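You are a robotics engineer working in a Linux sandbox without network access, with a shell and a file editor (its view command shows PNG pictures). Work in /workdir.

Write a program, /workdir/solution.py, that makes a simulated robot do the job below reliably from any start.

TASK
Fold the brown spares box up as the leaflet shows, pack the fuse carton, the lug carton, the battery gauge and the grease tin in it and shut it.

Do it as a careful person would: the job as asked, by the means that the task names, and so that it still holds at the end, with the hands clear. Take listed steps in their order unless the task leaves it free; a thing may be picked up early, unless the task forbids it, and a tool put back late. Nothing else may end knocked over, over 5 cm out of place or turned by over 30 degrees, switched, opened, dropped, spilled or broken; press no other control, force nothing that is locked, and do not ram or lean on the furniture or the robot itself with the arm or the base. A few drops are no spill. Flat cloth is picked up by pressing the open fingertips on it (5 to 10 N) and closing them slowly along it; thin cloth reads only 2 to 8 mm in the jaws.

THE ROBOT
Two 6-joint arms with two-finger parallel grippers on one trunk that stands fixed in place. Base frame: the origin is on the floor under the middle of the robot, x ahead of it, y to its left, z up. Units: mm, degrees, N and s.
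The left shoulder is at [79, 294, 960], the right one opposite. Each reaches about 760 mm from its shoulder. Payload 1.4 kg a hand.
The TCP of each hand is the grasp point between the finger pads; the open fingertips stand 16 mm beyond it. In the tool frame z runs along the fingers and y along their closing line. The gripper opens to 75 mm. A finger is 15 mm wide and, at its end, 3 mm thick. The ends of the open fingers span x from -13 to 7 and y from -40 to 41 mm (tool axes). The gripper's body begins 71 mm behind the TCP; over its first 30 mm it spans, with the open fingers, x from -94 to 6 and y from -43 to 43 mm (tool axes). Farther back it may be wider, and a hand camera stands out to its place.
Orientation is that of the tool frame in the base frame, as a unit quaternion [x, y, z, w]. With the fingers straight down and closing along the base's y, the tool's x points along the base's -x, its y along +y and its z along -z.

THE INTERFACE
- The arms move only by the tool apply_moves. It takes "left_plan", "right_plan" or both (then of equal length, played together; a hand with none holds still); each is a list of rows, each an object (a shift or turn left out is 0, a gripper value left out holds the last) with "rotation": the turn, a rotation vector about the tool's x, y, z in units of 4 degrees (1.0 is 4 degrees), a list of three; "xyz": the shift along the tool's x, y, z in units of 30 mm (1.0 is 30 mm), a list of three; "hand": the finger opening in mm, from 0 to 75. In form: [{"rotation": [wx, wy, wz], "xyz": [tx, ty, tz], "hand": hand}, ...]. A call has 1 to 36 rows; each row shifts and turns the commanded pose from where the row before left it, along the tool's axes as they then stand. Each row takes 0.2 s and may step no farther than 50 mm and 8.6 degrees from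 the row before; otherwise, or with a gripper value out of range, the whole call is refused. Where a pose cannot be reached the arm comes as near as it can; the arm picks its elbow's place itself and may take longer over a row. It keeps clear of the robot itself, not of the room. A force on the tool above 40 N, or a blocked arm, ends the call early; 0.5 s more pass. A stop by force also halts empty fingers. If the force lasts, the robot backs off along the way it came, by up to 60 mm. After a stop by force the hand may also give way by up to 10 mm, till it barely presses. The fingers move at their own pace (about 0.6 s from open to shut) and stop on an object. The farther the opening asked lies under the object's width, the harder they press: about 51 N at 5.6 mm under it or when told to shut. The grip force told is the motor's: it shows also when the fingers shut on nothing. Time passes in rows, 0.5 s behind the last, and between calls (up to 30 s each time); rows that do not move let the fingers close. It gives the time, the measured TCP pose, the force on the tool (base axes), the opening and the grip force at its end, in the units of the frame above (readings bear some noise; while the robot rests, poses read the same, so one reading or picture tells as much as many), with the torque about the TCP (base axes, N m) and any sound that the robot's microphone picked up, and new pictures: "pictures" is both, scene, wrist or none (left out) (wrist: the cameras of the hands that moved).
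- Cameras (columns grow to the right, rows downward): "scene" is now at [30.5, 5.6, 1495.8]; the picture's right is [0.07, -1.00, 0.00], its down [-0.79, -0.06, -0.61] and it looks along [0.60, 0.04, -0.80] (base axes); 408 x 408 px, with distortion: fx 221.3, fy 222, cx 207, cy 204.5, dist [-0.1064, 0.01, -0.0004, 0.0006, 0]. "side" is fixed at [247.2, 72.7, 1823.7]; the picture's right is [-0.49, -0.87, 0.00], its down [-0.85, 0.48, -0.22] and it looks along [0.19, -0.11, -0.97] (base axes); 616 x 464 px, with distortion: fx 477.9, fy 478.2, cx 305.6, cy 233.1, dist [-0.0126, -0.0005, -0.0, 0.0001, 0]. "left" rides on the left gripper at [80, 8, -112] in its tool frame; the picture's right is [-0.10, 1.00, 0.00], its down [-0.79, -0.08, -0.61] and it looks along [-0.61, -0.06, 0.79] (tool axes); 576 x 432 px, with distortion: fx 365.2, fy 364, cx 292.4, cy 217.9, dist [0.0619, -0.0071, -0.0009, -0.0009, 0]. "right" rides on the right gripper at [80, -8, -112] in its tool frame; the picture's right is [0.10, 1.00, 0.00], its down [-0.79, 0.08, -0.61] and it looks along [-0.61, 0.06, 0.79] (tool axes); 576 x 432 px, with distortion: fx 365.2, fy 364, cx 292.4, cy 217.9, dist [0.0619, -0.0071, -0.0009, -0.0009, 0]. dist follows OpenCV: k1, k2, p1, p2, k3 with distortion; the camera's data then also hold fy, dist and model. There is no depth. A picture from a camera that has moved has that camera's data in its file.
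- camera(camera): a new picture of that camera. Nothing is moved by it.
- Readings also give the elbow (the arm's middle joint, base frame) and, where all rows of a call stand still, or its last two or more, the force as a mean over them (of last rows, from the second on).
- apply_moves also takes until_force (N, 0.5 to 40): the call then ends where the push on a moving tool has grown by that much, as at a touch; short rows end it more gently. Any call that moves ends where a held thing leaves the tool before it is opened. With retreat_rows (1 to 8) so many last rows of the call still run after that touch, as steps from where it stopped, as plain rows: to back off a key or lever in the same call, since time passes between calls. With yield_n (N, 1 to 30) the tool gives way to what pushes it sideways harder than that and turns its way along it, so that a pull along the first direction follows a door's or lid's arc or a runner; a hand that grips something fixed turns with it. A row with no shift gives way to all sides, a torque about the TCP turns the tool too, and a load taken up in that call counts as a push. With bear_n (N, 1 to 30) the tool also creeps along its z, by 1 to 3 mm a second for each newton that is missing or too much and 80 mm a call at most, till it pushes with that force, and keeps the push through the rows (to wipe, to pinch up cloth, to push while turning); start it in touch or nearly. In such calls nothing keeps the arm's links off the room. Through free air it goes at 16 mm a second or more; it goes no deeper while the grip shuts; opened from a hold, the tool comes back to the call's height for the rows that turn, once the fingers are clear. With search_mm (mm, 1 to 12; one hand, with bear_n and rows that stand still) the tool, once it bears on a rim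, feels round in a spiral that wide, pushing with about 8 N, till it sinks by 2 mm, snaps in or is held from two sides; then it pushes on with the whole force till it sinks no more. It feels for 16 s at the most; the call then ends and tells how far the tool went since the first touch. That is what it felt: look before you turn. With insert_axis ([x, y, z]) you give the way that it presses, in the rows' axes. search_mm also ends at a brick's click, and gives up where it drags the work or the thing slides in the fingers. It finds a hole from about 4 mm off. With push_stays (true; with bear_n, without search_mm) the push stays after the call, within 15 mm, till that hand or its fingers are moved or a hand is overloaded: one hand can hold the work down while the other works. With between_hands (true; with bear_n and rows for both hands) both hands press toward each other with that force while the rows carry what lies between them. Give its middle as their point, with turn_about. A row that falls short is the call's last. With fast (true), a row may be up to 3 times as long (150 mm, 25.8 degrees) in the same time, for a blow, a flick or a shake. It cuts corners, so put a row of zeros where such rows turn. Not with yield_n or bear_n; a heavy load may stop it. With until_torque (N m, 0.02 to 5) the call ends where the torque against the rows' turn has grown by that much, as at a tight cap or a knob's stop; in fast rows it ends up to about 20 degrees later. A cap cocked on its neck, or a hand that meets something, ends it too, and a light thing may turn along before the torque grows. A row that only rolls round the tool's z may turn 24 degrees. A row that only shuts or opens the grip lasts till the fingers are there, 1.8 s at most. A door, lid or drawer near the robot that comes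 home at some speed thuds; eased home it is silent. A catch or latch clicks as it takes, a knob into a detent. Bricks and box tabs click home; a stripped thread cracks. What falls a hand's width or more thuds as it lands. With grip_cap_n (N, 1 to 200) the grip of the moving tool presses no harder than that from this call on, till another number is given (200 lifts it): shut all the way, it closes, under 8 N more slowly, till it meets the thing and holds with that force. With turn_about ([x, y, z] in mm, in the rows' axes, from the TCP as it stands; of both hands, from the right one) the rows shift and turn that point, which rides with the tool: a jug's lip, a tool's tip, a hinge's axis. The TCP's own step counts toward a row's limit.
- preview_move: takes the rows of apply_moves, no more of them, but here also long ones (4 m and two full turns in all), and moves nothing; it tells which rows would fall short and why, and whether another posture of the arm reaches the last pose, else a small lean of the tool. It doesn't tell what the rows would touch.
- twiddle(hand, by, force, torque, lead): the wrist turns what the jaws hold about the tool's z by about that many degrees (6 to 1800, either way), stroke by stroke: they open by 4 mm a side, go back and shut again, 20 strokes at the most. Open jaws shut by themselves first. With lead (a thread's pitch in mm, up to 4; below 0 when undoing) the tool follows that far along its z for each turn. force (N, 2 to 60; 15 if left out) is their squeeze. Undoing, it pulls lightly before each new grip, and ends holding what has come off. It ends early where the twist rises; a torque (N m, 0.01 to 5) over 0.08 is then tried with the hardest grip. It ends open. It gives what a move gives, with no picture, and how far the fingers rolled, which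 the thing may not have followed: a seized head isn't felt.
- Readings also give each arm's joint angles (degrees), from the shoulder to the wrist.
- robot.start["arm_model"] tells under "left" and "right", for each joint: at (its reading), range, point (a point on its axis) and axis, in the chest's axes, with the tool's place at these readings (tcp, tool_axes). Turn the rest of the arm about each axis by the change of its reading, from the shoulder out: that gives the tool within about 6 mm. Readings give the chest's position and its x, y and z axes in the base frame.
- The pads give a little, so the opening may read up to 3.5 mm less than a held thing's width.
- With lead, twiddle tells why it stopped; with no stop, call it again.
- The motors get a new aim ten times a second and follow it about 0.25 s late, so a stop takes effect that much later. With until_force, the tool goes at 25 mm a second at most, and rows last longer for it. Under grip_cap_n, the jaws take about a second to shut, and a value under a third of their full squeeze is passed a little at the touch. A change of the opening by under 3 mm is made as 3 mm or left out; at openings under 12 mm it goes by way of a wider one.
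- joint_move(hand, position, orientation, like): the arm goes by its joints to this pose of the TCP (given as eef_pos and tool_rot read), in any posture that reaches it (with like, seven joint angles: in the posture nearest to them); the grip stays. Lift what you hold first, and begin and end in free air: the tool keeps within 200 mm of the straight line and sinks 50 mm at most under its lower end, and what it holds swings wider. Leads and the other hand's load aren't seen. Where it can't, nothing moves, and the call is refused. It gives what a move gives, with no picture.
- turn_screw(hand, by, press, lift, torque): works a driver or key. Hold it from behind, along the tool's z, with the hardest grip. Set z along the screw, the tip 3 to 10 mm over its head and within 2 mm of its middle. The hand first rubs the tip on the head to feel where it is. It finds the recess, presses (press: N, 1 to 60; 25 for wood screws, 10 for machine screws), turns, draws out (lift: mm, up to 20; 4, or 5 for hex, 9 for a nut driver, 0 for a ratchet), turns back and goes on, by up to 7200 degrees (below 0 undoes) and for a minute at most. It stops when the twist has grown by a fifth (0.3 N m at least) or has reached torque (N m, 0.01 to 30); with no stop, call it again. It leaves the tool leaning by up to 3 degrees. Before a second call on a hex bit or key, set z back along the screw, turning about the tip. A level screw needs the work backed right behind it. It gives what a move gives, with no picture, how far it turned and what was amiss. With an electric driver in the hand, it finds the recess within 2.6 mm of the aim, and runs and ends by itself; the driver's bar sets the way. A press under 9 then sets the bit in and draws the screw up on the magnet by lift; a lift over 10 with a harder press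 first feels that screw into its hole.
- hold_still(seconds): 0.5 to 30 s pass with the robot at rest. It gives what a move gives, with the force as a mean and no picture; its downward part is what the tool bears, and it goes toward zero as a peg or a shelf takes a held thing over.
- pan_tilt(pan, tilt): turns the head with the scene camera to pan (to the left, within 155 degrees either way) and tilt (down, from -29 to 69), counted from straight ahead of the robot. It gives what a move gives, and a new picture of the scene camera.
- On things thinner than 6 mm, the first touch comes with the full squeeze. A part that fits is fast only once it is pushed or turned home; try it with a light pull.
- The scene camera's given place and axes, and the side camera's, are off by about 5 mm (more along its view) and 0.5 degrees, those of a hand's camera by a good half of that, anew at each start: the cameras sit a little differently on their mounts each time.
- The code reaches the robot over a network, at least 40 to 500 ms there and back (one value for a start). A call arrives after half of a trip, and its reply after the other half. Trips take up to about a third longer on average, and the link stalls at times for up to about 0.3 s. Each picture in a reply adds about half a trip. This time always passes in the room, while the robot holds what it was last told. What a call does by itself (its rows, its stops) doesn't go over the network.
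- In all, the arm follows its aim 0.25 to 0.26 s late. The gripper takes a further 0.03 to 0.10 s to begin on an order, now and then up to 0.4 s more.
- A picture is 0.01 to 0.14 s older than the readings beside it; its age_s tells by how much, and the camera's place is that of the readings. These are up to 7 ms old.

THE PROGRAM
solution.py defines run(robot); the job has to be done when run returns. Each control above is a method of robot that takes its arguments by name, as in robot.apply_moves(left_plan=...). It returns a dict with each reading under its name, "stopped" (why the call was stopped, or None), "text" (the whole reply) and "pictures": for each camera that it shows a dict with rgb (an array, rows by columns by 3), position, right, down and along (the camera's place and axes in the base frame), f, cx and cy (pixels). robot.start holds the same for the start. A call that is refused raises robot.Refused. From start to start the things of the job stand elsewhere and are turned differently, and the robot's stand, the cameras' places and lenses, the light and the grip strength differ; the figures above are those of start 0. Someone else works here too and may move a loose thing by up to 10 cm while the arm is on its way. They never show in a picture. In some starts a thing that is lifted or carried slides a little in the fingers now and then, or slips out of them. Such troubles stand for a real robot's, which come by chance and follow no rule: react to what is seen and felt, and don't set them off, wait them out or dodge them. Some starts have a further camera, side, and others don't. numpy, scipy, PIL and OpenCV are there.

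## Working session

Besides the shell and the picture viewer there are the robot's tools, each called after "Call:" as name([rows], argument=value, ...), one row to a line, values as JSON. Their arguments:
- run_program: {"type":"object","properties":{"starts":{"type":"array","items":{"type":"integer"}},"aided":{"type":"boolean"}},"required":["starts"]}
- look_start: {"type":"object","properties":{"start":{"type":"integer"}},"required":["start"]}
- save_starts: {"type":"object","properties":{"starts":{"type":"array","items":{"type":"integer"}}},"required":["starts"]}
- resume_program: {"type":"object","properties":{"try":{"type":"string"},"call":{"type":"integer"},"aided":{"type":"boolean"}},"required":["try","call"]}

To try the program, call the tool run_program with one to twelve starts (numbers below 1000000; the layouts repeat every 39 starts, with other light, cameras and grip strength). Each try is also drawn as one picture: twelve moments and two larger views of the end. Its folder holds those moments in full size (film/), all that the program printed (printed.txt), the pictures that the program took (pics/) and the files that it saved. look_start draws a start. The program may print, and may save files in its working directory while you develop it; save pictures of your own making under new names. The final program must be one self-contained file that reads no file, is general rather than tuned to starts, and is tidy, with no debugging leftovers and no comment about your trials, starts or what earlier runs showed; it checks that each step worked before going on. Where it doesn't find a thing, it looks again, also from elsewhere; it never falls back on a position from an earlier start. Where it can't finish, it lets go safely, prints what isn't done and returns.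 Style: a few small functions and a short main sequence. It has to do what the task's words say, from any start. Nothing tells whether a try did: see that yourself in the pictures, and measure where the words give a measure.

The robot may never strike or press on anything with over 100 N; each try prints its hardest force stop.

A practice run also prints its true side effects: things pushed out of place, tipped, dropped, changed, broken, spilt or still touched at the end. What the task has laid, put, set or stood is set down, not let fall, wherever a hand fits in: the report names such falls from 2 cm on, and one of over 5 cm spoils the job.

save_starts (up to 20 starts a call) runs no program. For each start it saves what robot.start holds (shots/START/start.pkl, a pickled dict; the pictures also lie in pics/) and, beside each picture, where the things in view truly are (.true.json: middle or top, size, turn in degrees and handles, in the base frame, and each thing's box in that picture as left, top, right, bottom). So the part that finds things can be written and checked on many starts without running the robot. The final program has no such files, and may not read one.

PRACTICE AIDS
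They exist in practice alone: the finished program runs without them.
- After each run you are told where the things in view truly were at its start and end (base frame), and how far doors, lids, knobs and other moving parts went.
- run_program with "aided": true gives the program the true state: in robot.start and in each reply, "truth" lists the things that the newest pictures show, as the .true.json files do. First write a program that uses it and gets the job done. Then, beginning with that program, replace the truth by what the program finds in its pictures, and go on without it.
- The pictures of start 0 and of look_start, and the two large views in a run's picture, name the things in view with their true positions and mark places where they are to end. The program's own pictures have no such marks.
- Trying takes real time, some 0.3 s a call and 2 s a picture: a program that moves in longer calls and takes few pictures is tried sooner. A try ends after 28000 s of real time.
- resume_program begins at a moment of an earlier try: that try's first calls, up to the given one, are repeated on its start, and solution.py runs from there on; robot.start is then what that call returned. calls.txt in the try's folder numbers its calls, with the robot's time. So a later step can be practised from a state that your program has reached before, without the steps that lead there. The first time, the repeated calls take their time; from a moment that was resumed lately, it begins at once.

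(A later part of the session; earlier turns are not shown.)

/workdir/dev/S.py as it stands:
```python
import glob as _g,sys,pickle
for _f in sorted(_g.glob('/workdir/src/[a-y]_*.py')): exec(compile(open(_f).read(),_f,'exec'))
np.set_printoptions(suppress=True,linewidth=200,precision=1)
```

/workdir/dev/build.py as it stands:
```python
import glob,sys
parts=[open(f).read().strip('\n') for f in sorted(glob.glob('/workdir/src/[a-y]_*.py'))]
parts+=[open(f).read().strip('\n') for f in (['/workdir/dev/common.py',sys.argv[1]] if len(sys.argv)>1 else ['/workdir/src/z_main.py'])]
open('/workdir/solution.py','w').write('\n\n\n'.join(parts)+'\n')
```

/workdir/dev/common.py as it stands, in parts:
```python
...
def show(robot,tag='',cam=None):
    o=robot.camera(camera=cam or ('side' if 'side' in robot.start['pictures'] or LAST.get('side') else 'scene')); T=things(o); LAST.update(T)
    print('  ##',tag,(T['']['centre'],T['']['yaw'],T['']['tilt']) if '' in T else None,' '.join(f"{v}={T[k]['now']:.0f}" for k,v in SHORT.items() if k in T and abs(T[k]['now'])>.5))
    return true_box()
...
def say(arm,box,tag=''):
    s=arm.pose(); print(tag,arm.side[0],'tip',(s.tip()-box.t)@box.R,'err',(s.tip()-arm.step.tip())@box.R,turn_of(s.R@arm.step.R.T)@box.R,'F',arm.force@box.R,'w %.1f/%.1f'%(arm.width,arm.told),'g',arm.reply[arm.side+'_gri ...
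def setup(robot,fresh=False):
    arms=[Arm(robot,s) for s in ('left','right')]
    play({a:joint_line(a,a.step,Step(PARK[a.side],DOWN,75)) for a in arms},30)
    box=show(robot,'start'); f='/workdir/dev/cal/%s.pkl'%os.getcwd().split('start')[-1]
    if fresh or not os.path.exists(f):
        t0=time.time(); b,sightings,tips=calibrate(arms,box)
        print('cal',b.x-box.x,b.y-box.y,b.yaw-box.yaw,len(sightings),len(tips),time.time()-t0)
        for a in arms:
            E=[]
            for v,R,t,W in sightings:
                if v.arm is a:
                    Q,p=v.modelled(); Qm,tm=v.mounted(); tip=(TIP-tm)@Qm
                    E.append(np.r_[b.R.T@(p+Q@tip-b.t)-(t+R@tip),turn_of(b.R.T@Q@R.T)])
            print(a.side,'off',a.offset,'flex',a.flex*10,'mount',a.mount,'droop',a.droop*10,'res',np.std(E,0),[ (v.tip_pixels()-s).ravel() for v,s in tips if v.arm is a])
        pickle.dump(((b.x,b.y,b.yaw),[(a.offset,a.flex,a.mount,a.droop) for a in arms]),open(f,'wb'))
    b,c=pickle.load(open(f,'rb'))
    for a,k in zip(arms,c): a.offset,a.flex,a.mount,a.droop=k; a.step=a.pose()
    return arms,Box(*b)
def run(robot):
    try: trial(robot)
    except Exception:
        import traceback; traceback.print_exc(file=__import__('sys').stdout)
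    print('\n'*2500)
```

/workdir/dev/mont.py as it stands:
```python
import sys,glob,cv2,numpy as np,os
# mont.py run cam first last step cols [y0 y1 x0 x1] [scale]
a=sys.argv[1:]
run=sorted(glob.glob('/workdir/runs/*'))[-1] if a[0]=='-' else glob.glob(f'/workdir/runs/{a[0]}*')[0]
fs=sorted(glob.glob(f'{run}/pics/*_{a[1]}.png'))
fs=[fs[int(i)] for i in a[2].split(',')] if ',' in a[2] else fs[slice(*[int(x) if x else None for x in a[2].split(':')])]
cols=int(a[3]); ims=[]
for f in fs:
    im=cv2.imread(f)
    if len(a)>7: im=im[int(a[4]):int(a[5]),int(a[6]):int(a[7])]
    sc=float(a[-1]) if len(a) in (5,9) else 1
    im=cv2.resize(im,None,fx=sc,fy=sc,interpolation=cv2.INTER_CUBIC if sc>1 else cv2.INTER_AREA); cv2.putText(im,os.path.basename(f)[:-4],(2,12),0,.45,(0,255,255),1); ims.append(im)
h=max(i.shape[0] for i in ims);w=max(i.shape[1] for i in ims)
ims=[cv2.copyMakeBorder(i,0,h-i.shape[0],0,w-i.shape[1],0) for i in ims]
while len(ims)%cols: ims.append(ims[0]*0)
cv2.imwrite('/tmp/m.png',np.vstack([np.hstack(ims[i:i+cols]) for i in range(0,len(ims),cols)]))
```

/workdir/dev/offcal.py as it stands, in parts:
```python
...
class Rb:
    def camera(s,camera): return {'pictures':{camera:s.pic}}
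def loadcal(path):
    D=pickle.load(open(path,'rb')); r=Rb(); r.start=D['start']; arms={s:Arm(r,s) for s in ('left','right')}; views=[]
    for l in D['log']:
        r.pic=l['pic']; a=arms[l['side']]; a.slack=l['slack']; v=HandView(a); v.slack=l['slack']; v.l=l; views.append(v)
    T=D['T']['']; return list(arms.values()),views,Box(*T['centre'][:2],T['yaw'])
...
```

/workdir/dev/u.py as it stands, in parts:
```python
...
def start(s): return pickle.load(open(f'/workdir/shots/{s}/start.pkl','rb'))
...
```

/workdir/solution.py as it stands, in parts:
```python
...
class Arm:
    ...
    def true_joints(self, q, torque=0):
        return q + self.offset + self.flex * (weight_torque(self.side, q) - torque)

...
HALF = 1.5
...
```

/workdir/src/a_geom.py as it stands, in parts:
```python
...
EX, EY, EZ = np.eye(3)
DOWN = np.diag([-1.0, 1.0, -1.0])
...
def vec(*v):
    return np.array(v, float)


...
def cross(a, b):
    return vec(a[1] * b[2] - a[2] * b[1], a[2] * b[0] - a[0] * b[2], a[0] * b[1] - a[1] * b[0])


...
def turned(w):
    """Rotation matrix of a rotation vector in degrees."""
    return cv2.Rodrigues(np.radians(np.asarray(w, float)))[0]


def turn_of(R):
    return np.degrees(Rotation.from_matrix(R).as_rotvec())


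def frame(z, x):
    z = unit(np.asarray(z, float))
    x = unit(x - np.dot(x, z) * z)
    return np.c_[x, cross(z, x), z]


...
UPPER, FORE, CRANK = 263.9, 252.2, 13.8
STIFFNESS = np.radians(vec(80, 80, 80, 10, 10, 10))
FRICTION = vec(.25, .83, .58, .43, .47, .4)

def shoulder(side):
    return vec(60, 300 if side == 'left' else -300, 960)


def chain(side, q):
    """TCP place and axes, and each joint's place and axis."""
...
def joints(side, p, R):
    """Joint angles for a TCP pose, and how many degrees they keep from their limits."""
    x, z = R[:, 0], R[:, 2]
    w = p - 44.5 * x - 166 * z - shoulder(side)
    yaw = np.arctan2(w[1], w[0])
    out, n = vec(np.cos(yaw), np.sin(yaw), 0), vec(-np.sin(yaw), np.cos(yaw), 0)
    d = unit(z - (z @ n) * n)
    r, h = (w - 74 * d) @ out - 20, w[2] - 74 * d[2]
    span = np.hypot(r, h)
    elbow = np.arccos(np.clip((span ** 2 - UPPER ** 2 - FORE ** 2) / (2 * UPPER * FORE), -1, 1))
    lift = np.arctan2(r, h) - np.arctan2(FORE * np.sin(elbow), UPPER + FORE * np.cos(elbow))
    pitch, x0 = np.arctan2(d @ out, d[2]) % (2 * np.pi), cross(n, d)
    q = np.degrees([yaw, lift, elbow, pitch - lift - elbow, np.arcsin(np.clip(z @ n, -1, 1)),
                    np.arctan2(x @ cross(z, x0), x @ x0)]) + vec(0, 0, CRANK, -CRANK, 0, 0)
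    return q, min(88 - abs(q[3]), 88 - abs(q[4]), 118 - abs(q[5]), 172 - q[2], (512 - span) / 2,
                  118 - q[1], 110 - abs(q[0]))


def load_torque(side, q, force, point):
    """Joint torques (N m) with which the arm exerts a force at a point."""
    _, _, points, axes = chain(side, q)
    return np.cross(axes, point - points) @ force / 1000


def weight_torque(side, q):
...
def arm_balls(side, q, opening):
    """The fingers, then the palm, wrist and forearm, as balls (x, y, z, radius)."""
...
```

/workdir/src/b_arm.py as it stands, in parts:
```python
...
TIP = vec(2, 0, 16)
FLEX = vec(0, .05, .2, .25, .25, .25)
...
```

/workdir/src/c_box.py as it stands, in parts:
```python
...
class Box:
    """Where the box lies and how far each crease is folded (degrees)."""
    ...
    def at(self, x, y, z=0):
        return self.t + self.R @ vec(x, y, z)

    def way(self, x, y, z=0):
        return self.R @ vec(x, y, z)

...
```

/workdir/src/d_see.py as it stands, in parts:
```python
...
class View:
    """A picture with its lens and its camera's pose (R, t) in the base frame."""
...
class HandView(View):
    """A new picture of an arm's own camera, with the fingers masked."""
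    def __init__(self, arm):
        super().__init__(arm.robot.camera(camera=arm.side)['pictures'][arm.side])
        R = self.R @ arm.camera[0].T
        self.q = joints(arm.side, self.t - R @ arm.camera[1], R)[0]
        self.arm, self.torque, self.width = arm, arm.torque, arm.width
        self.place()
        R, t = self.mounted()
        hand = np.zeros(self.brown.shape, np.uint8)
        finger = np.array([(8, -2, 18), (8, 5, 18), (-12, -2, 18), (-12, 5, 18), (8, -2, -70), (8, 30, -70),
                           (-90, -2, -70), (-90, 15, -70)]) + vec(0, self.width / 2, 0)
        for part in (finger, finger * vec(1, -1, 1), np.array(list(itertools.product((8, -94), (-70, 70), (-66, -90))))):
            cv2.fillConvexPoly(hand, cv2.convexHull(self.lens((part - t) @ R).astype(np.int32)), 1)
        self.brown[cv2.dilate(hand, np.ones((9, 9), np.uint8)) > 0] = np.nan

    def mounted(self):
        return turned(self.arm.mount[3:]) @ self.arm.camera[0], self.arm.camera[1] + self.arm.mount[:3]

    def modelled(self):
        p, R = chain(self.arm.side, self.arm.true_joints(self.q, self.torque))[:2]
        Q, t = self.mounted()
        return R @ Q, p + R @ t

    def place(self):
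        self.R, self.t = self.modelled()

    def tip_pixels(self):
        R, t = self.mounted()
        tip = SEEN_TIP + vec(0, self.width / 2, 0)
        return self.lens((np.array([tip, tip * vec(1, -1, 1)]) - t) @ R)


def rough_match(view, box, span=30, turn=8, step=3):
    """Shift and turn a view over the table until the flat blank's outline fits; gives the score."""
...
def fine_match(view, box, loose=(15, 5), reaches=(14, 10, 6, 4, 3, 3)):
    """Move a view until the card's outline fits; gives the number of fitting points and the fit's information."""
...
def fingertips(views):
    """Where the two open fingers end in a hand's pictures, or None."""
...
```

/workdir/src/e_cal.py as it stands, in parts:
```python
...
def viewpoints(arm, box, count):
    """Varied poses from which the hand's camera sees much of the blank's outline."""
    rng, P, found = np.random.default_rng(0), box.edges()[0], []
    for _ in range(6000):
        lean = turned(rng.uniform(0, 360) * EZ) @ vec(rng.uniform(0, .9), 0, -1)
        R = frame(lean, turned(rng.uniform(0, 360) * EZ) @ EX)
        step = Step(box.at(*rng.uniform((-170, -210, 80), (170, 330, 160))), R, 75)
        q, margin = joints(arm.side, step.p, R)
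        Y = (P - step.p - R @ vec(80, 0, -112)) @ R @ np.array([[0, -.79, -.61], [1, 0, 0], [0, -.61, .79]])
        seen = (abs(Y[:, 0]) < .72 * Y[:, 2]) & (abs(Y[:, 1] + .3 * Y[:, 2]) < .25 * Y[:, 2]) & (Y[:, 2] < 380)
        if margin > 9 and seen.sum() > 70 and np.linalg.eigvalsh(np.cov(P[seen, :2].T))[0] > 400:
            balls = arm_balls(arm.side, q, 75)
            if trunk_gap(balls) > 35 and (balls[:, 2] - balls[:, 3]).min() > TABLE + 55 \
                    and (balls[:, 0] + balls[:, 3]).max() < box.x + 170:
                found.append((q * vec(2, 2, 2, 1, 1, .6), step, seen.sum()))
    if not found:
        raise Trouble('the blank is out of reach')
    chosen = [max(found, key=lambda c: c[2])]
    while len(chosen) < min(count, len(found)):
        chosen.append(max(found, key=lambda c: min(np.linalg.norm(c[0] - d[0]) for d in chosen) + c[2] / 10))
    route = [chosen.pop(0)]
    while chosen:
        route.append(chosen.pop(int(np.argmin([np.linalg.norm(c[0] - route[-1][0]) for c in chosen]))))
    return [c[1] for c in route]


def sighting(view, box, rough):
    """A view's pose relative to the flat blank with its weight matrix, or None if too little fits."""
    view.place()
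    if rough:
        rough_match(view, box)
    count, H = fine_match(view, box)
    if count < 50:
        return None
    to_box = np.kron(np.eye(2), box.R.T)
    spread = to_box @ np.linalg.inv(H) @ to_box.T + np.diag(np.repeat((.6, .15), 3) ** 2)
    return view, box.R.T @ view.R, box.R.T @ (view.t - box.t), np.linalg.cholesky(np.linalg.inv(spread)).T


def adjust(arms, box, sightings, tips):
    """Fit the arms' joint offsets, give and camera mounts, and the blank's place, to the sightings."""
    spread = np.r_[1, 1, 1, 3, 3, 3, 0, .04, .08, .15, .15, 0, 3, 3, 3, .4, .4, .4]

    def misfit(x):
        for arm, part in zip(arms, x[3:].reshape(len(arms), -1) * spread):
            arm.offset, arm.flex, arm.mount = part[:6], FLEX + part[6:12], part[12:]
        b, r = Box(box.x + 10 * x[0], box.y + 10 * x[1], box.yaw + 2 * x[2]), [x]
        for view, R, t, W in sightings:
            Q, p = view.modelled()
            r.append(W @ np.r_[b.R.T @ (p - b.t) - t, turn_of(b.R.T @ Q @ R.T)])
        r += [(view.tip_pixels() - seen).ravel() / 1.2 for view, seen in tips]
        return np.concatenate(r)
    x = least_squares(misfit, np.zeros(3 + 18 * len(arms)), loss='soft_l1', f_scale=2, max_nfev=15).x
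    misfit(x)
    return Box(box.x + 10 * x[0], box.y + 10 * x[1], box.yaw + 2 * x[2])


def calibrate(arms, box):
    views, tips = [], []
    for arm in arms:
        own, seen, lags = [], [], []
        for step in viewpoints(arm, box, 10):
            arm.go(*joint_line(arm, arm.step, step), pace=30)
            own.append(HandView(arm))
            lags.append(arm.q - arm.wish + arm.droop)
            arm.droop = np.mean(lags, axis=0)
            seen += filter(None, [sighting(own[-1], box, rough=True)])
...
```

```bash
cd /workdir/dev && cat > /tmp/a.py <<'E'
import sys; sys.path.insert(0,'/workdir/dev')
from offcal import *
np.set_printoptions(precision=2)
D={}
for s in (1,25):
    arms,views,box=loadcal(f'/workdir/runs/013_start{s}/log.pkl')
    tips=[(own[0],fingertips(own)) for own in ([v for v in views if v.arm is a] for a in arms)]
    b=box
    for rough in (True,True):
        sightings=list(filter(None,(sighting(v,b,rough) for v in views))); b=adjust(arms,b,sightings,tips)
    for a,tp in zip(arms,tips):
      for mode in ('shift','+play'):
        spread = np.r_[1, 1, 1, 3, 3, 3, 0, .04, .08, .15, .15, 0, 3, 3, 3, .4, .4, .4,12,12,12,np.ones(12)*.15*(mode=='+play')]
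        def misfit(x,out=False):
            part=x*spread; a.flex, a.mount = FLEX + part[6:12], part[12:18]; r=[x]; E=[]
            for view, R, t, W in sightings:
                if view.arm is a:
                    a.offset=part[:6]-part[21:27]*view.slack+part[27:33]*np.tanh(weight_torque(a.side,view.q)/.1)
                    Q, p = view.modelled(); p=p+part[18:21]; e=np.r_[box.R.T @ (p - box.t) - t, turn_of(box.R.T @ Q @ R.T)]; r.append(W @ e)
                    Qm,tm=view.mounted(); tip=(TIP-tm)@Qm; E.append(np.r_[box.R.T@(p+Q@tip-box.t)-(t+R@tip),e[3:]])
            r.append((tp[0].tip_pixels()-tp[1]).ravel()/1.2)
            return np.array(E) if out else np.concatenate(r)
        o=least_squares(misfit,np.zeros(33),loss='soft_l1',f_scale=2); x=o.x*spread; E=misfit(o.x,True)
        print(s,a.side,mode,round(o.cost,1),x[:6],a.flex,a.mount,'shift',x[18:21],'res',np.median(abs(E),0)*1.5)
        if mode!='shift': print('        ',x[21:27],x[27:])
E
python3 /tmp/a.py
```

```text
1 left shift 27.5 [ 0.33 -0.58  0.02 -5.19  0.42 -2.35] [0.   0.07 0.2  0.34 0.32 0.25] [ 0.66  0.04  4.28 -0.45 -0.31 -0.14] shift [-17.07  -1.03   4.37] res [1.11 0.75 1.21 0.37 0.2  0.33]
1 left +play 23.5 [ 0.3  -0.64  0.18 -5.21  0.44 -2.38] [0.   0.07 0.18 0.28 0.28 0.25] [ 0.79  0.09  4.42 -0.43 -0.36 -0.11] shift [-16.83  -1.26   4.7 ] res [0.73 0.75 1.3  0.31 0.25 0.3 ]
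         [ 0.07  0.08  0.04 -0.02  0.08  0.05] [ 0.   -0.01  0.    0.08  0.06  0.  ]
1 right shift 30.0 [-0.61 -0.96 -0.2  -0.21  1.49  0.3 ] [0.   0.08 0.23 0.35 0.29 0.25] [ 1.46  1.11 -3.83 -0.4  -0.15  0.  ] shift [ 3.5  -0.63 -1.69] res [1.61 1.37 0.51 0.44 0.27 0.23]
1 right +play 22.5 [-0.57 -0.85 -0.29 -0.13  1.48  0.27] [0.   0.08 0.19 0.28 0.25 0.25] [ 1.45  1.15 -3.68 -0.38 -0.15  0.05] shift [ 2.72 -1.2  -1.99] res [2.2  0.99 0.54 0.33 0.31 0.17]
         [ 0.1   0.06  0.    0.02 -0.05  0.09] [ 0.   -0.02 -0.01  0.1   0.08  0.  ]
25 left shift 57.0 [ 0.05 -1.44  0.42 -1.38  1.89 -2.03] [0.   0.06 0.19 0.17 0.23 0.25] [-3.17  1.28  6.11  0.5  -0.33  0.56] shift [-0.49 -4.24 -1.8 ] res [0.83 1.42 1.37 0.61 0.31 0.37]
25 left +play 38.3 [ 0.01 -1.56  0.14 -1.27  1.93 -1.88] [0.   0.07 0.21 0.13 0.25 0.25] [-3.22  1.25  6.16  0.47 -0.33  0.48] shift [-1.13 -4.51 -2.37] res [0.85 0.92 1.43 0.48 0.22 0.14]
         [ 0.15  0.05 -0.03  0.06 -0.01  0.14] [-0.   -0.03  0.    0.06  0.02  0.  ]
25 right shift 39.2 [ 0.16 -0.98 -0.25  1.62 -0.02 -0.82] [0.   0.05 0.17 0.39 0.2  0.25] [-1.52 -1.71  1.72  0.12 -0.05 -0.19] shift [10.53 -1.45 -4.17] res [1.87 1.25 1.24 0.21 0.39 0.18]
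25 right +play 19.9 [ 0.09 -0.52 -0.71  1.66  0.04 -0.94] [0.   0.04 0.18 0.3  0.21 0.25] [-1.09 -1.74  1.4   0.12 -0.09 -0.12] shift [ 9.18 -1.54 -3.6 ] res [1.14 1.04 0.99 0.24 0.36 0.08]
         [ 0.17  0.09  0.02  0.1   0.09 -0.02] [ 0.   -0.01 -0.02  0.11 -0.03  0.  ]
```

```bash
cd /workdir/src && python3 - <<'E'
import re
s=open('a_geom.py').read()
s=s.replace('''def shoulder(side):
    return vec(60, 300 if side == 'left' else -300, 960)


''','')
s=s.replace('shoulder(side)','root').replace('(side, ','(root, ')
s=s.replace('''def weight_torque(root, q):
    _, R, P, axes = chain(root, q)''','''def weight_torque(q):
    _, R, P, axes = chain(np.zeros(3), q)''')
open('a_geom.py','w').write(s)
E
cat > b_arm.py <<'E'
# ---------------------------------------------------------------- arm control

TIP = vec(2, 0, 16)
FLEX = vec(0, .06, .2, .26, .25, .25)
BACKLASH = vec(.13, .07, .02, .05, .04, .07)
ROOTS = {'left': vec(60, 300, 960), 'right': vec(60, -300, 960)}
PARK = {'left': vec(300, 430, 960), 'right': vec(300, -430, 960)}


class Step:
    """A true tool pose with its opening, and the forces (point, vector) that the tool is to exert there."""

    def __init__(self, p, R, opening, pushes=()):
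        self.p, self.R, self.opening, self.pushes = np.asarray(p, float), R, opening, list(pushes)

    def but(self, shift=(0, 0, 0), opening=None, pushes=None):
        return Step(self.p + shift, self.R, self.opening if opening is None else opening,
                    [(at + shift, f) for at, f in self.pushes] if pushes is None else pushes)

    def tip(self, finger=0):
        return self.p + self.R @ (TIP + finger * (self.opening / 2 + HALF) * EY)


def with_tip(point, R, opening, finger=0, force=None):
    """The step that brings one finger's end (-1 or 1 along the tool's y, 0 for the middle) to a point."""
    p = point - R @ (TIP + finger * (opening / 2 + HALF) * EY)
    return Step(p, R, opening, [] if force is None else [(point, force)])


class Arm:
    """One arm, driven in true poses: its joint offsets, give and friction are allowed for."""

    def __init__(self, robot, side):
        self.robot, self.side, self.root = robot, side, ROOTS[side]
        self.offset, self.flex, self.mount = np.zeros(6), FLEX.copy(), np.zeros(6)
        self.droop, self.slack = np.zeros(6), np.zeros(6)
        self.read(robot.start)
        self.rebase()
        self.told = min(self.width, 75.0)
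        view = View(robot.start['pictures'][side])
        self.camera = self.R.T @ view.R, self.R.T @ (view.t - self.p)

    def read(self, reply):
        self.reply, self.p = reply, np.array(reply[self.side + '_eef_pos'])
        self.R = Rotation.from_quat(reply[self.side + '_tool_rot']).as_matrix()
        self.width = reply[self.side + '_gripper_width']
        self.force = np.array(reply[self.side + '_force'])
        self.q = joints(ROOTS[self.side], self.p, self.R)[0]

    def rebase(self):
        """Carry on from the measured pose, as the robot does after a stop."""
        self.sent, self.aim, self.wish, self.torque = (self.p, self.R), self.q, self.q, np.zeros(6)
        self.step = self.pose()

    def joint_error(self, q, torque, slack):
        load = weight_torque(q) - torque
        return self.offset + self.flex * load + .07 * np.tanh(load / .1) - BACKLASH * slack

    def pose(self):
        return Step(*chain(self.root, self.q + self.joint_error(self.q, self.torque, self.slack))[:2], self.width)

    def angles(self, step):
        return joints(self.root, step.p, step.R)[0]

    def balls(self, step):
        return arm_balls(self.root, self.angles(step), step.opening)

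    def margin(self, step):
        """How far the motors' aim for a step keeps from the joints' limits (degrees)."""
        q, margin = joints(self.root, step.p, step.R)
        if not -6 < margin < 20:
            return margin
        torque = self.load(step)
        aim = q - self.joint_error(q, torque, 0) + torque / STIFFNESS
        return min(joint_margin(aim), margin + 6, 1.5 * (joints(self.root, step.p, step.R)[0][2] - 22))

    def load(self, step):
        q = self.angles(step)
        return sum((load_torque(self.root, q, f, at) for at, f in step.pushes), np.zeros(6))

    def rows(self, q, torque, opening):
        """Rows that bring the true joint angles to q while the joints exert this torque."""
        self.wish = q - self.joint_error(q, torque, 0)
        aim = self.wish + torque / STIFFNESS
        self.slack = np.clip(self.slack + (aim - self.aim) / .1, -1, 1)
        self.aim, self.torque, self.wish = aim, torque, self.wish + BACKLASH * self.slack
        p, R = chain(ROOTS[self.side], aim + (FRICTION + BACKLASH) * self.slack - self.droop)[:2]
        p0, R0 = self.sent
        self.sent, w = (p, R), turn_of(R0.T @ R)
        if abs(opening - self.told) >= 3.05:
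            self.told = float(np.clip(opening, 0, 75))
        n = int(max(np.linalg.norm(p - p0) / 48, np.linalg.norm(w) / 8.4)) + 1
        return [dict(xyz=((R0 @ turned(w * i / n)).T @ (p - p0) / n / 30).tolist(), rotation=(w / n / 4).tolist(),
                     hand=self.told) for i in range(n)]

    def plan(self, steps, pace):
        """Rows along straight lines through the steps; pace is in mm a row."""
        rows = []
        for step in steps:
            a, w = self.step, turn_of(step.R @ self.step.R.T)
            t0, t1 = self.torque, self.load(step)
            far = max(np.linalg.norm(step.tip() - a.tip()), 4.5 * np.linalg.norm(w), 3 * abs(t1 - t0).max())
            n = int(far / pace) + 1
            for s in np.arange(1, n + 1) / n:
                between = with_tip(a.tip() + s * (step.tip() - a.tip()), turned(s * w) @ a.R, 0)
                rows += self.rows(self.angles(between), t0 + s * (t1 - t0), a.opening + s * (step.opening - a.opening))
            self.step = step
        return rows

    def go(self, *steps, pace=12, **options):
        return play({self: steps}, pace, **options)


def send(plans, **options):
    """Play rows for one or both arms and let them come to rest; True if the rows ran to their end."""
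    robot, count = next(iter(plans)).robot, max(map(len, plans.values())) + 2
    for i in range(0, count, 36):
        n = min(36, count - i)
        rows = {a.side + '_plan': (r[i:i + n] + [dict(xyz=[0, 0, 0])] * n)[:n] for a, r in plans.items()}
        reply = robot.apply_moves(pictures='none', **rows, **options)
        ended = reply['stopped'] or 'out of reach' in reply['text']
        for arm in plans:
            arm.read(reply)
            if ended:
                arm.rebase()
        if ended:
            return False
    return True


def play(paths, pace=12, **options):
    return send({arm: arm.plan(steps, pace) for arm, steps in paths.items()}, **options)


def joint_line(arm, a, b):
    """Steps from a to b along a straight line in the joint angles."""
    qa, qb = arm.angles(a), arm.angles(b)
    n = int(abs((qb - qa) * vec(1, 1, 1, .5, .5, .4)).max() / 3) + 1
    return [Step(*chain(arm.root, qa + (qb - qa) * i / n)[:2], a.opening + (b.opening - a.opening) * i / n)
            for i in range(1, n + 1)]
E
python3 - <<'E'
s=open('a_geom.py').read()
s=s.replace('''    return q, min(88 - abs(q[3]), 88 - abs(q[4]), 118 - abs(q[5]), 172 - q[2], (512 - span) / 2,
                  118 - q[1], 110 - abs(q[0]))
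''','''    return q, min(joint_margin(q), (UPPER + FORE - span) * 3 - 3)


def joint_margin(q):
    return min(110 - abs(q[0]), 118 - q[1], 172 - q[2], q[2] - 22, 88 - abs(q[3]), 88 - abs(q[4]), 118 - abs(q[5]))
''')
open('a_geom.py','w').write(s)
s=open('b_arm.py').read()
s=s.replace('''        if not -6 < margin < 20:
            return margin
        torque = self.load(step)
        aim = q - self.joint_error(q, torque, 0) + torque / STIFFNESS
        return min(joint_margin(aim), margin + 6, 1.5 * (joints(self.root, step.p, step.R)[0][2] - 22))
''','''        if not -6 < margin < 20:
            return margin
        torque = self.load(step)
        return joint_margin(q - self.joint_error(q, torque, 0) + torque / STIFFNESS)
''')
open('b_arm.py','w').write(s)
s=open('d_see.py').read()
s=s.replace("joints(arm.side, self.t","joints(ROOTS[arm.side], self.t").replace("self.arm, self.torque, self.width = arm, arm.torque, arm.width","self.arm, self.torque, self.slack, self.width = arm, arm.torque, arm.slack, arm.width")
s=s.replace("chain(self.arm.side, self.arm.true_joints(self.q, self.torque))","chain(self.arm.root, self.q + self.arm.joint_error(self.q, self.torque, self.slack))")
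open('d_see.py','w').write(s)
s=open('e_cal.py').read()
s=s.replace("joints(arm.side,","joints(arm.root,").replace("arm_balls(arm.side,","arm_balls(arm.root,")
s=s[:s.index('def sighting')]+'''def sighting(view, box, rough):
    """A view's true pose, found from the flat blank, with its weight matrix; None if too little fits."""
    view.place()
    if rough:
        rough_match(view, box)
    count, H = fine_match(view, box)
    spread = np.linalg.inv(H) + np.diag(np.repeat((.6, .15), 3) ** 2)
    return (view, view.R, view.t, np.linalg.cholesky(np.linalg.inv(spread)).T) if count > 50 else None


def adjust(arm, sightings, tips=None):
    """Fit an arm's joint offsets, give, camera mount and root to the sightings; gives the median misfit."""
    spread = np.r_[.7, 1, 1, 3, 3, 3, 0, .03, .05, .1, .1, 0, 3, 3, 3, .4, .4, .4, 12, 8, 5]

    def misfit(x):
        arm.offset, flex, arm.mount, shift = np.split(x * spread, (6, 12, 18))
        arm.flex, arm.root, r = FLEX + flex, ROOTS[arm.side] + shift, [x]
        for view, R, t, W in sightings:
            Q, p = view.modelled()
            r.append(W @ np.r_[p - t, turn_of(Q @ R.T)])
        if tips is not None:
            r.append((sightings[0][0].tip_pixels() - tips).ravel() / 1.2)
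        return np.concatenate(r)
    x = least_squares(misfit, np.zeros(len(spread)), loss='soft_l1', f_scale=2, max_nfev=15).x
    return np.median(abs(misfit(x)[len(x):])) if sightings else np.inf


def calibrate(arm, box):
    """Learn where an arm truly is from its camera's views of the flat blank."""
    views, sightings, lags = [], [], []
    for step in viewpoints(arm, box, 12):
        arm.go(*joint_line(arm, arm.step, step), pace=30)
        views.append(HandView(arm))
        lags.append(arm.q - arm.wish + arm.droop)
        arm.droop = np.mean(lags, axis=0)
        sightings += filter(None, [sighting(views[-1], box, rough=True)])
        adjust(arm, sightings)
    arm.go(*joint_line(arm, arm.step, Step(PARK[arm.side], DOWN, 75)), pace=30)
    for rough in (True, False):
        sightings = list(filter(None, (sighting(view, box, rough) for view in views)))
        misfit = adjust(arm, sightings, fingertips(views) if sightings else None)
    return sightings, misfit
'''
open('e_cal.py','w').write(s)
s=open('../dev/common.py').read()
a=s.index("        t0=time.time()"); b=s.index("def run(")
s=s[:a]+'''        for a in arms:
            sightings,m=calibrate(a,box); E=[]
            for v,R,t,W in sightings:
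                Q,p=v.modelled(); Qm,tm=v.mounted(); tip=(TIP-tm)@Qm
                E.append(np.r_[p+Q@tip-(t+R@tip),turn_of(Q@R.T)])
            print(a.side,len(sightings),'%.2f'%m,'off',a.offset,'flex',a.flex*10,'mount',a.mount,a.root-ROOTS[a.side],'droop',a.droop*10,'res',np.median(np.abs(E),0)*1.5)
        pickle.dump([(a.offset,a.flex,a.mount,a.droop,a.root) for a in arms],open(f,'wb'))
    for a,k in zip(arms,pickle.load(open(f,'rb'))): a.offset,a.flex,a.mount,a.droop,a.root=k; a.step=a.pose()
    return arms,box
'''+s[b:]
open('../dev/common.py','w').write(s)
E
rm -f ../dev/cal/*
```

```text
(no output)
```

```bash
cd /workdir/dev && cat > t2.py <<'E'
def pinch_frame(u,cam,tilt,roll):
    R=turned(tilt*cross(EZ,cam))@frame(-EZ,cam)
    R=turned(roll*cross(u,EZ))@R
    return R,int(np.sign(R[:,1]@u))
def trial(robot):
    arms,box=setup(robot); L,Rr=arms; a=Rr
    u=box.way(-1,0); H=box.at(-96.5,-10,HALF); d=14
    I=H-d*u+HALF*EZ; N=-12*EZ
    def st(roll,w,cam,tilt,lift=0,f=N):
        R,g=pinch_frame(u,cam,tilt,roll); return with_tip(I+lift*EZ,R,w,-g,f)
    best=max(((min(arm.margin(st(r,62,box.way(0,c),t)) for r in (-3,20,50))-abs(t)*.3,i,c,t) for i,arm in enumerate(arms) for c in (1,-1) for t in range(-30,46,5)))
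    print(best); a=arms[best[1]]; cam=box.way(0,best[2]); tilt=best[3]
    S=lambda roll,w,**k: st(roll,w,cam,tilt,**k)
    a.go(*joint_line(a,a.step,S(-4,75,lift=60,f=None)),pace=30); a.go(S(-4,75,lift=8,f=None)); say(a,box,'hover')
    for top in (15,45):
        a.go(S(-4,75,f=None),S(-4,75),pace=5); say(a,box,'down')
        a.go(S(-4,61),pace=2); say(a,box,'near')
        a.told=0.0; send({a:[dict(hand=0.0)]*6},grip_cap_n=6); say(a,box,'shut'); robot.camera(camera=a.side)
        for r in range(5,top+1,10):
            w=62-6*(r/45)**2; s=S(r,w); q=a.angles(s); rows=[]
            rows=a.plan([s],6)
            for x in rows: x['hand']=0.0
            send({a:rows}); say(a,box,'roll %d'%r); show(robot,r)
        robot.camera(camera=a.side)
        a.told=0.0; a.go(S(top,75),grip_cap_n=200); show(robot,'open')
        a.go(S(top,75,lift=50,f=None)); a.go(S(-4,75,lift=50,f=None)); show(robot,'off'); robot.hold_still(seconds=10); show(robot,'later'); robot.camera(camera=a.side)
E
python3 build.py t2.py
```

```text
(no output)
```

Call:
run_program(starts=[1], aided=true)

```text
start 1: the program ran to its end; ended at 271 s after 99 calls; force stops 0; side effects: none; picture: runs/014_start1/film.png
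truly, at the start (base frame, mm): brown spares box middle [319.0, 90.0, 741.0], turned 176.0 degrees; fuse carton middle [310.0, 347.0, 749.0], turned -131.0 degrees; brown spares box inside top [319.0, 88.0, 743.0], turned 176.0 degrees; lug carton middle [359.0, 444.0, 750.0], turned -39.0 degrees; battery gauge middle [385.0, -407.0, 750.0], turned -174.0 degrees; grease tin middle [508.0, -290.0, 749.0], turned -113.0 degrees; brown spares box lid middle [305.0, -106.0, 741.0], turned to 0.0 degrees (shut 90.0, open 0.0); brown spares box lid flap middle [298.0, -196.0, 741.0], turned to 0.0 degrees (shut 90.0, open 0.0); brown spares box left lid wing middle [414.0, -117.0, 741.0], turned to 0.0 degrees (shut 90.0, open 0.0); brown spares box back wall middle [311.0, -10.0, 741.0], turned to -0.0 degrees (shut 90.0, open 0.0); brown spares box right lid wing middle [194.0, -101.0, 741.0], turned to 0.0 degrees (shut 90.0, open 0.0); brown spares box front wall middle [326.0, 191.0, 741.0], turned to -0.0 degrees (shut 90.0, open 0.0); brown spares box wall top middle [328.0, 218.0, 741.0], turned to -0.0 degrees (shut 90.0, open 0.0); brown spares box right front ear middle [206.0, 201.0, 741.0], turned to -0.0 degrees (shut 90.0, open 0.0); brown spares box inner wall middle [330.0, 245.0, 741.0], turned to 0.0 degrees (shut 90.0, open 0.0); brown spares box left back ear middle [432.0, -18.0, 741.0], turned to 0.0 degrees (shut 90.0, open 0.0)
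truly, at the end (base frame, mm): brown spares box middle [328.0, 84.0, 742.0], turned 173.0 degrees; fuse carton middle [310.0, 347.0, 749.0], turned -131.0 degrees; brown spares box inside top [328.0, 82.0, 743.0], turned 173.0 degrees; lug carton middle [359.0, 444.0, 750.0], turned -39.0 degrees; battery gauge middle [385.0, -407.0, 750.0], turned -174.0 degrees; grease tin middle [508.0, -290.0, 749.0], turned -113.0 degrees; brown spares box left side middle [448.0, 70.0, 742.0], turned to 0.1 degrees (shut 90.0, open 0.0); brown spares box left front ear middle [460.0, 172.0, 742.0], turned to 0.0 degrees (shut 90.0, open 0.0); brown spares box left back ear middle [436.0, -30.0, 742.0], turned to 0.1 degrees (shut 90.0, open 0.0); brown spares box front wall middle [340.0, 184.0, 742.0], turned to 0.1 degrees (shut 90.0, open 0.0); brown spares box back wall middle [317.0, -16.0, 742.0], turned to -0.0 degrees (shut 90.0, open 0.0); brown spares box wall top middle [343.0, 211.0, 742.0], turned to 0.0 degrees (shut 90.0, open 0.0); brown spares box inner wall middle [346.0, 238.0, 742.0], turned to 0.0 degrees (shut 90.0, open 0.0); brown spares box left lid wing middle [415.0, -127.0, 742.0], turned to 0.1 degrees (shut 90.0, open 0.0); brown spares box right side middle [208.0, 98.0, 742.0], turned to 0.1 degrees (shut 90.0, open 0.0); brown spares box lid middle [306.0, -111.0, 741.0], turned to 0.0 degrees (shut 90.0, open 0.0)
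truly, parts that move: brown spares box lid turns from 90 (shut) to 0 (open) degrees: 0 at the start, 0 to 0 on the way, 0 at the end; brown spares box lid flap turns from 90 (shut) to 0 (open) degrees: 0 at the start, 0 to 0 on the way, 0 at the end; brown spares box left lid wing turns from 90 (shut) to 0 (open) degrees: 0 at the start, 0 to 0.1 on the way, 0.1 at the end; brown spares box back wall turns from 90 (shut) to 0 (open) degrees: -0 at the start, -0 to 0.1 on the way, -0 at the end; brown spares box right lid wing turns from 90 (shut) to 0 (open) degrees: 0 at the start, 0 to 0 on the way, 0 at the end; brown spares box front wall turns from 90 (shut) to 0 (open) degrees: -0 at the start, -0 to 0.2 on the way, 0.1 at the end; brown spares box wall top turns from 90 (shut) to 0 (open) degrees: -0 at the start, -0 to 0.1 on the way, 0 at the end; brown spares box right front ear turns from 90 (shut) to 0 (open) degrees: -0 at the start, -0 to -0 on the way, -0 at the end
```

```bash
/workdir/dev/p 200
```

```text
  ## start ([319.0, 90.0, 741.0], 176.0, 0) 
left 12 0.56 off [ 0.3 -1.  -0.3 -4.6  0.4 -2.5] flex [0.  0.8 1.7 3.1 2.5 2.5] mount [ 0.2 -0.1  4.7 -0.5 -0.3 -0. ] [-17.7  -1.2   1.4] droop [ 0.6 -0.7  2.8 -1.4 -0.9 -1.2] res [1.4 0.9 0.8 0.4 0.5
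right 12 0.43 off [-0.6 -0.7 -0.5 -0.3  1.5  0.4] flex [0.  0.7 2.2 2.9 2.3 2.5] mount [ 1.5  0.9 -3.1 -0.5 -0.2 -0. ] [ 2.8 -1.7 -0.9] droop [-0.4  0.3  1.2 -1.9  0.7  0. ] res [2.3 1.  0.8 0.4 0.5 0
(np.float64(37.37042870184684), 1, 1, 35)
hover r tip [-119.4  -10.9    9.5] err [ 2.  -0.9  1.2] [-0.   0.   0.2] F [0.3 0.3 1.3] w 75.0/75.0 g 0.1 right joints allow a turn about the tool's z of: [160.0, -80.0]
down r tip [-124.6  -11.6    6.4] err [-3.2 -1.6  6.1] [0.6 2.1 1.1] F [ 2.2  1.4 18.1] w 74.5/75.0 g 0.0 right joints allow a turn about the tool's z of: [160.0, -70.0]
near r tip [-120.9  -12.7    6.1] err [-6.5 -2.7  5.4] [-0.   2.2  0.3] F [-1.7 -0.7 11.4] w 60.9/61.0 g 0.9 right joints allow a turn about the tool's z of: [160.0, -80.0]
shut r tip [-122.8  -12.5    6.4] err [-8.4 -2.5  5.6] [-0.1  2.4 -0. ] F [ 0.1  0.1 10. ] w 55.4/0.0 g 6.1 right joints allow a turn about the tool's z of: [160.0, -80.0]
roll 5 r tip [-122.2  -13.3   11.8] err [-7.4 -3.3  5.9] [-0.8  1.5 -0.5] F [-3.4 -2.3 11.5] w 55.3/61.1 g 4.1 right joints allow a turn about the tool's z of: [160.0, -70.0]
  ## 5 ([323.0, 91.0, 741.0], 175.0, 0) ls=10
roll 15 r tip [-111.7  -12.9   13.6] err [ 1.9 -2.9  2.3] [-0.1  0.6  0.7] F [-0.  -6.5  4.4] w 23.6/61.1 g 0.0 right joints allow a turn about the tool's z of: [160.0, -70.0]
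  ## 15 ([326.0, 91.0, 741.0], 175.0, 0) 
  ## open ([326.0, 91.0, 741.0], 175.0, 0) 
  ## off ([319.0, 86.0, 741.0], 175.0, 0) 
  ## later ([319.0, 86.0, 741.0], 175.0, 0) 
down r tip [-124.   -12.3    6.5] err [-2.6 -2.3  6.3] [0.3 2.1 1.3] F [ 1.  -0.3 16.5] w 74.5/75.0 g 0.1 right joints allow a turn about the tool's z of: [160.0, -70.0]
near r tip [-122.2  -12.2    6.2] err [-7.7 -2.2  5.5] [-0.6  2.3  0. ] F [-3.4 -1.  12. ] w 60.7/61.0 g 0.0 right joints allow a turn about the tool's z of: [160.0, -80.0]
shut r tip [-122.3  -12.2    6.3] err [-7.9 -2.2  5.5] [-0.4  2.3 -0.1] F [-1.8  0.4 10.7] w 59.0/0.0 g 7.6 right joints allow a turn about the tool's z of: [160.0, -80.0]
roll 5 r tip [-121.9  -12.7   11.7] err [-7.1 -2.7  5.9] [-0.9  1.3 -0.3] F [-2.9 -1.  12.1] w 58.7/61.1 g 4.9 right joints allow a turn about the tool's z of: [160.0, -70.0]
  ## 5 ([324.0, 87.0, 741.0], 174.0, 0) ls=10
roll 15 r tip [-112.1  -11.7   13.6] err [ 1.5 -1.7  2.2] [0.  0.5 0.3] F [-1.3 -0.8 11.7] w 27.9/61.1 g 0.1 right joints allow a turn about the tool's z of: [160.0, -70.0]
  ## 15 ([327.0, 86.0, 741.0], 174.0, 0) 
roll 25 r tip [-103.3  -10.5   11.3] err [ 7.8 -0.5 -5.1] [ 0.7 -0.3  1.4] F [-0.1 -1.2 10. ] w 0.0/61.1 g 0.0 right joints allow a turn about the tool's z of: [170.0, -70.0]
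  ## 25 ([330.0, 86.0, 741.0], 173.0, 0) 
roll 35 r tip [-99.8 -10.2  12.1] err [ 7.8 -0.2 -8.5] [ 0.9 -0.8  1.4] F [-3.  -2.5  7. ] w 0.0/61.1 g 0.2 right joints allow a turn about the tool's z of: [170.0, -70.0]
  ## 35 ([329.0, 85.0, 741.0], 173.0, 0) 
roll 45 r tip [-97.4  -6.7  11.4] err [0. 0. 0.] [0. 0. 0.] F [-0.8  0.6 -0.1] w 0.0/58.1 g 0.0 right joints allow a turn about the tool's z of: [170.0, -60.0] | stops so far: 1 | stopped in row 10 (r
  ## 45 ([329.0, 84.0, 741.0], 173.0, 0) 
  ## open ([329.0, 84.0, 741.0], 173.0, 0) 
  ## off ([328.0, 84.0, 742.0], 173.0, 0) 
  ## later ([328.0, 84.0, 742.0], 173.0, 0) 
```

```bash
cd /workdir && ls runs/014_start1/pics/*_right.png | tail -7; python3 dev/mont.py - right -6:-2 2; 
```

```text
runs/014_start1/pics/076_right.png
runs/014_start1/pics/085_right.png
runs/014_start1/pics/090_right.png
runs/014_start1/pics/099_right.png
runs/014_start1/pics/104_right.png
runs/014_start1/pics/116_right.png
runs/014_start1/pics/126_right.png
```

View /tmp/m.png

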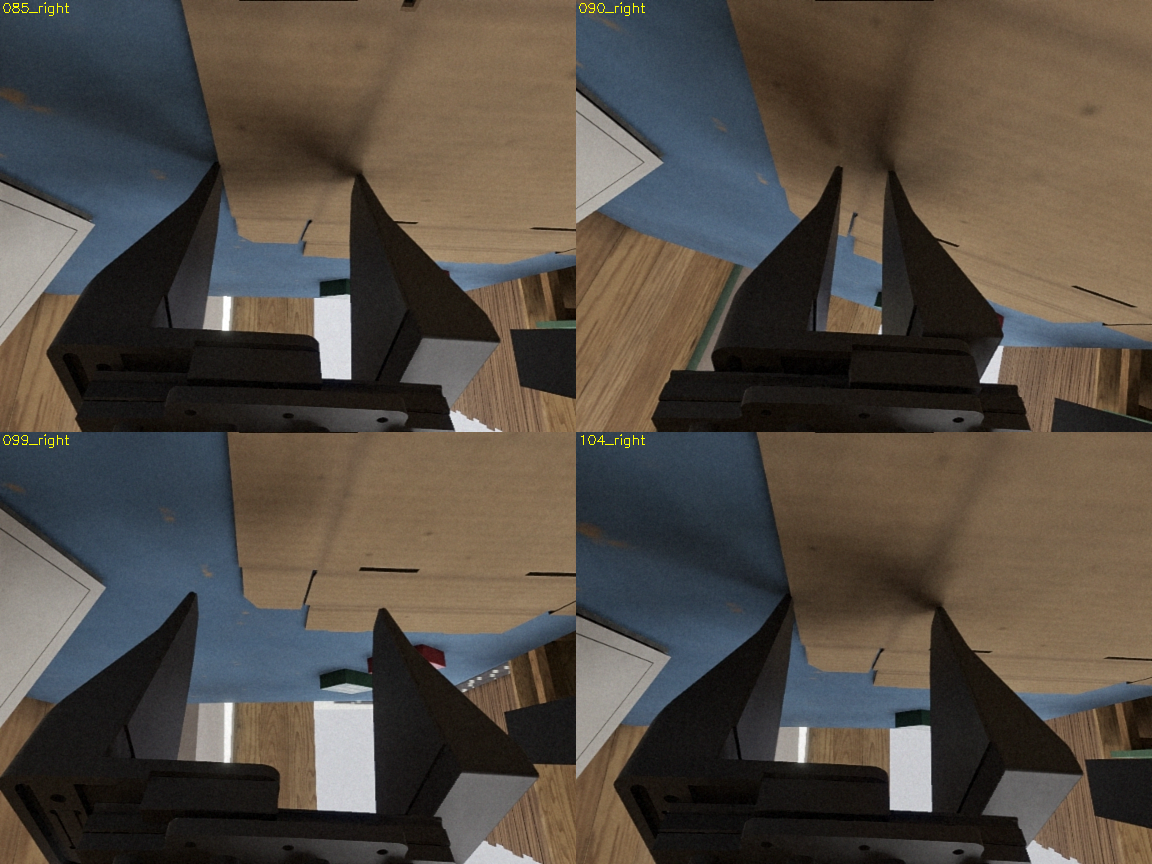

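```bash
cd /workdir/dev && cat > /tmp/a.py <<'E'
import sys; sys.path.insert(0,'/workdir/dev')
from offcal import *
import u
r=Rb(); r.start=u.start(1); a=Arm(r,'right'); a.offset,a.flex,a.mount,a.droop,a.root=pickle.load(open('cal/1.pkl','rb'))[1]
ims=[]
for n,w,b in ((85,55.4,Box(322,91,175)),(104,59,Box(322,87,174)),(99,75,Box(319,86,175)),(90,23,Box(326,91,175))):
    r.pic=u.load(f'/workdir/runs/014_start1/pics/{n:03d}_right.png'); a.width=w; v=HandView(a); Q,t=v.mounted()
    def tips(): return [((v.t+v.R@((vec(x,s*(w/2+1.5),16)-t)@Q))-b.t)@b.R for s in (1,-1) for x in (6,)]
    t0=tips(); c,H=fine_match(v,b); print(n,c,t0,tips(),np.sqrt(np.diag(np.linalg.inv(H))))
    im=r.pic['rgb'][...,::-1].copy(); tp=v.tip_pixels()
    for p in tp:
        x,y=p.astype(int); c=cv2.resize(im[y-25:y+35,x-30:x+30],None,fx=5,fy=5,interpolation=cv2.INTER_CUBIC); c=cv2.convertScaleAbs(c,alpha=1.8); cv2.circle(c,(int((p[0]-x+30.5)*5),int((p[1]-y+25.5)*5)),2,(0,255,0),-1); ims.append(c)
cv2.imwrite('/tmp/m.png',np.vstack([np.hstack(ims[:4]),np.hstack(ims[4:])]))
E
python3 /tmp/a.py
```

```text
85 77 [array([-85.5,  -5.1,  -1.7]), array([-143.9,   -6.1,   -3.9])] [array([-86.9,  -5.6,   2.4]), array([-145.3,   -6.1,    0.6])] [1.3 3.2 3.6 0.7 0.2 0.3]
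104 74 [array([-82.6, -10.3,  -1.7]), array([-144.5,  -12.5,   -4.3])] [array([-83.2, -10.4,   3.4]), array([-145.1,  -12.2,    1.4])] [1.3 3.2 3.4 0.7 0.2 0.3]
99 94 [array([-82. , -11.9,  51. ]), array([-159.8,  -12.7,   45.5])] [array([-81. , -14.9,  52.3]), array([-158.8,  -16.5,   47.3])] [1.3 2.7 3.5 0.7 0.2 0.3]
90 70 [array([-85.6,  -2.2,  -1.3]), array([-110.8,   -3.2,    5.2])] [array([-85. ,  -5.1,   4.4]), array([-110. ,   -6. ,   11.3])] [3.4 2.9 3.7 0.7 0.3 0.6]
```

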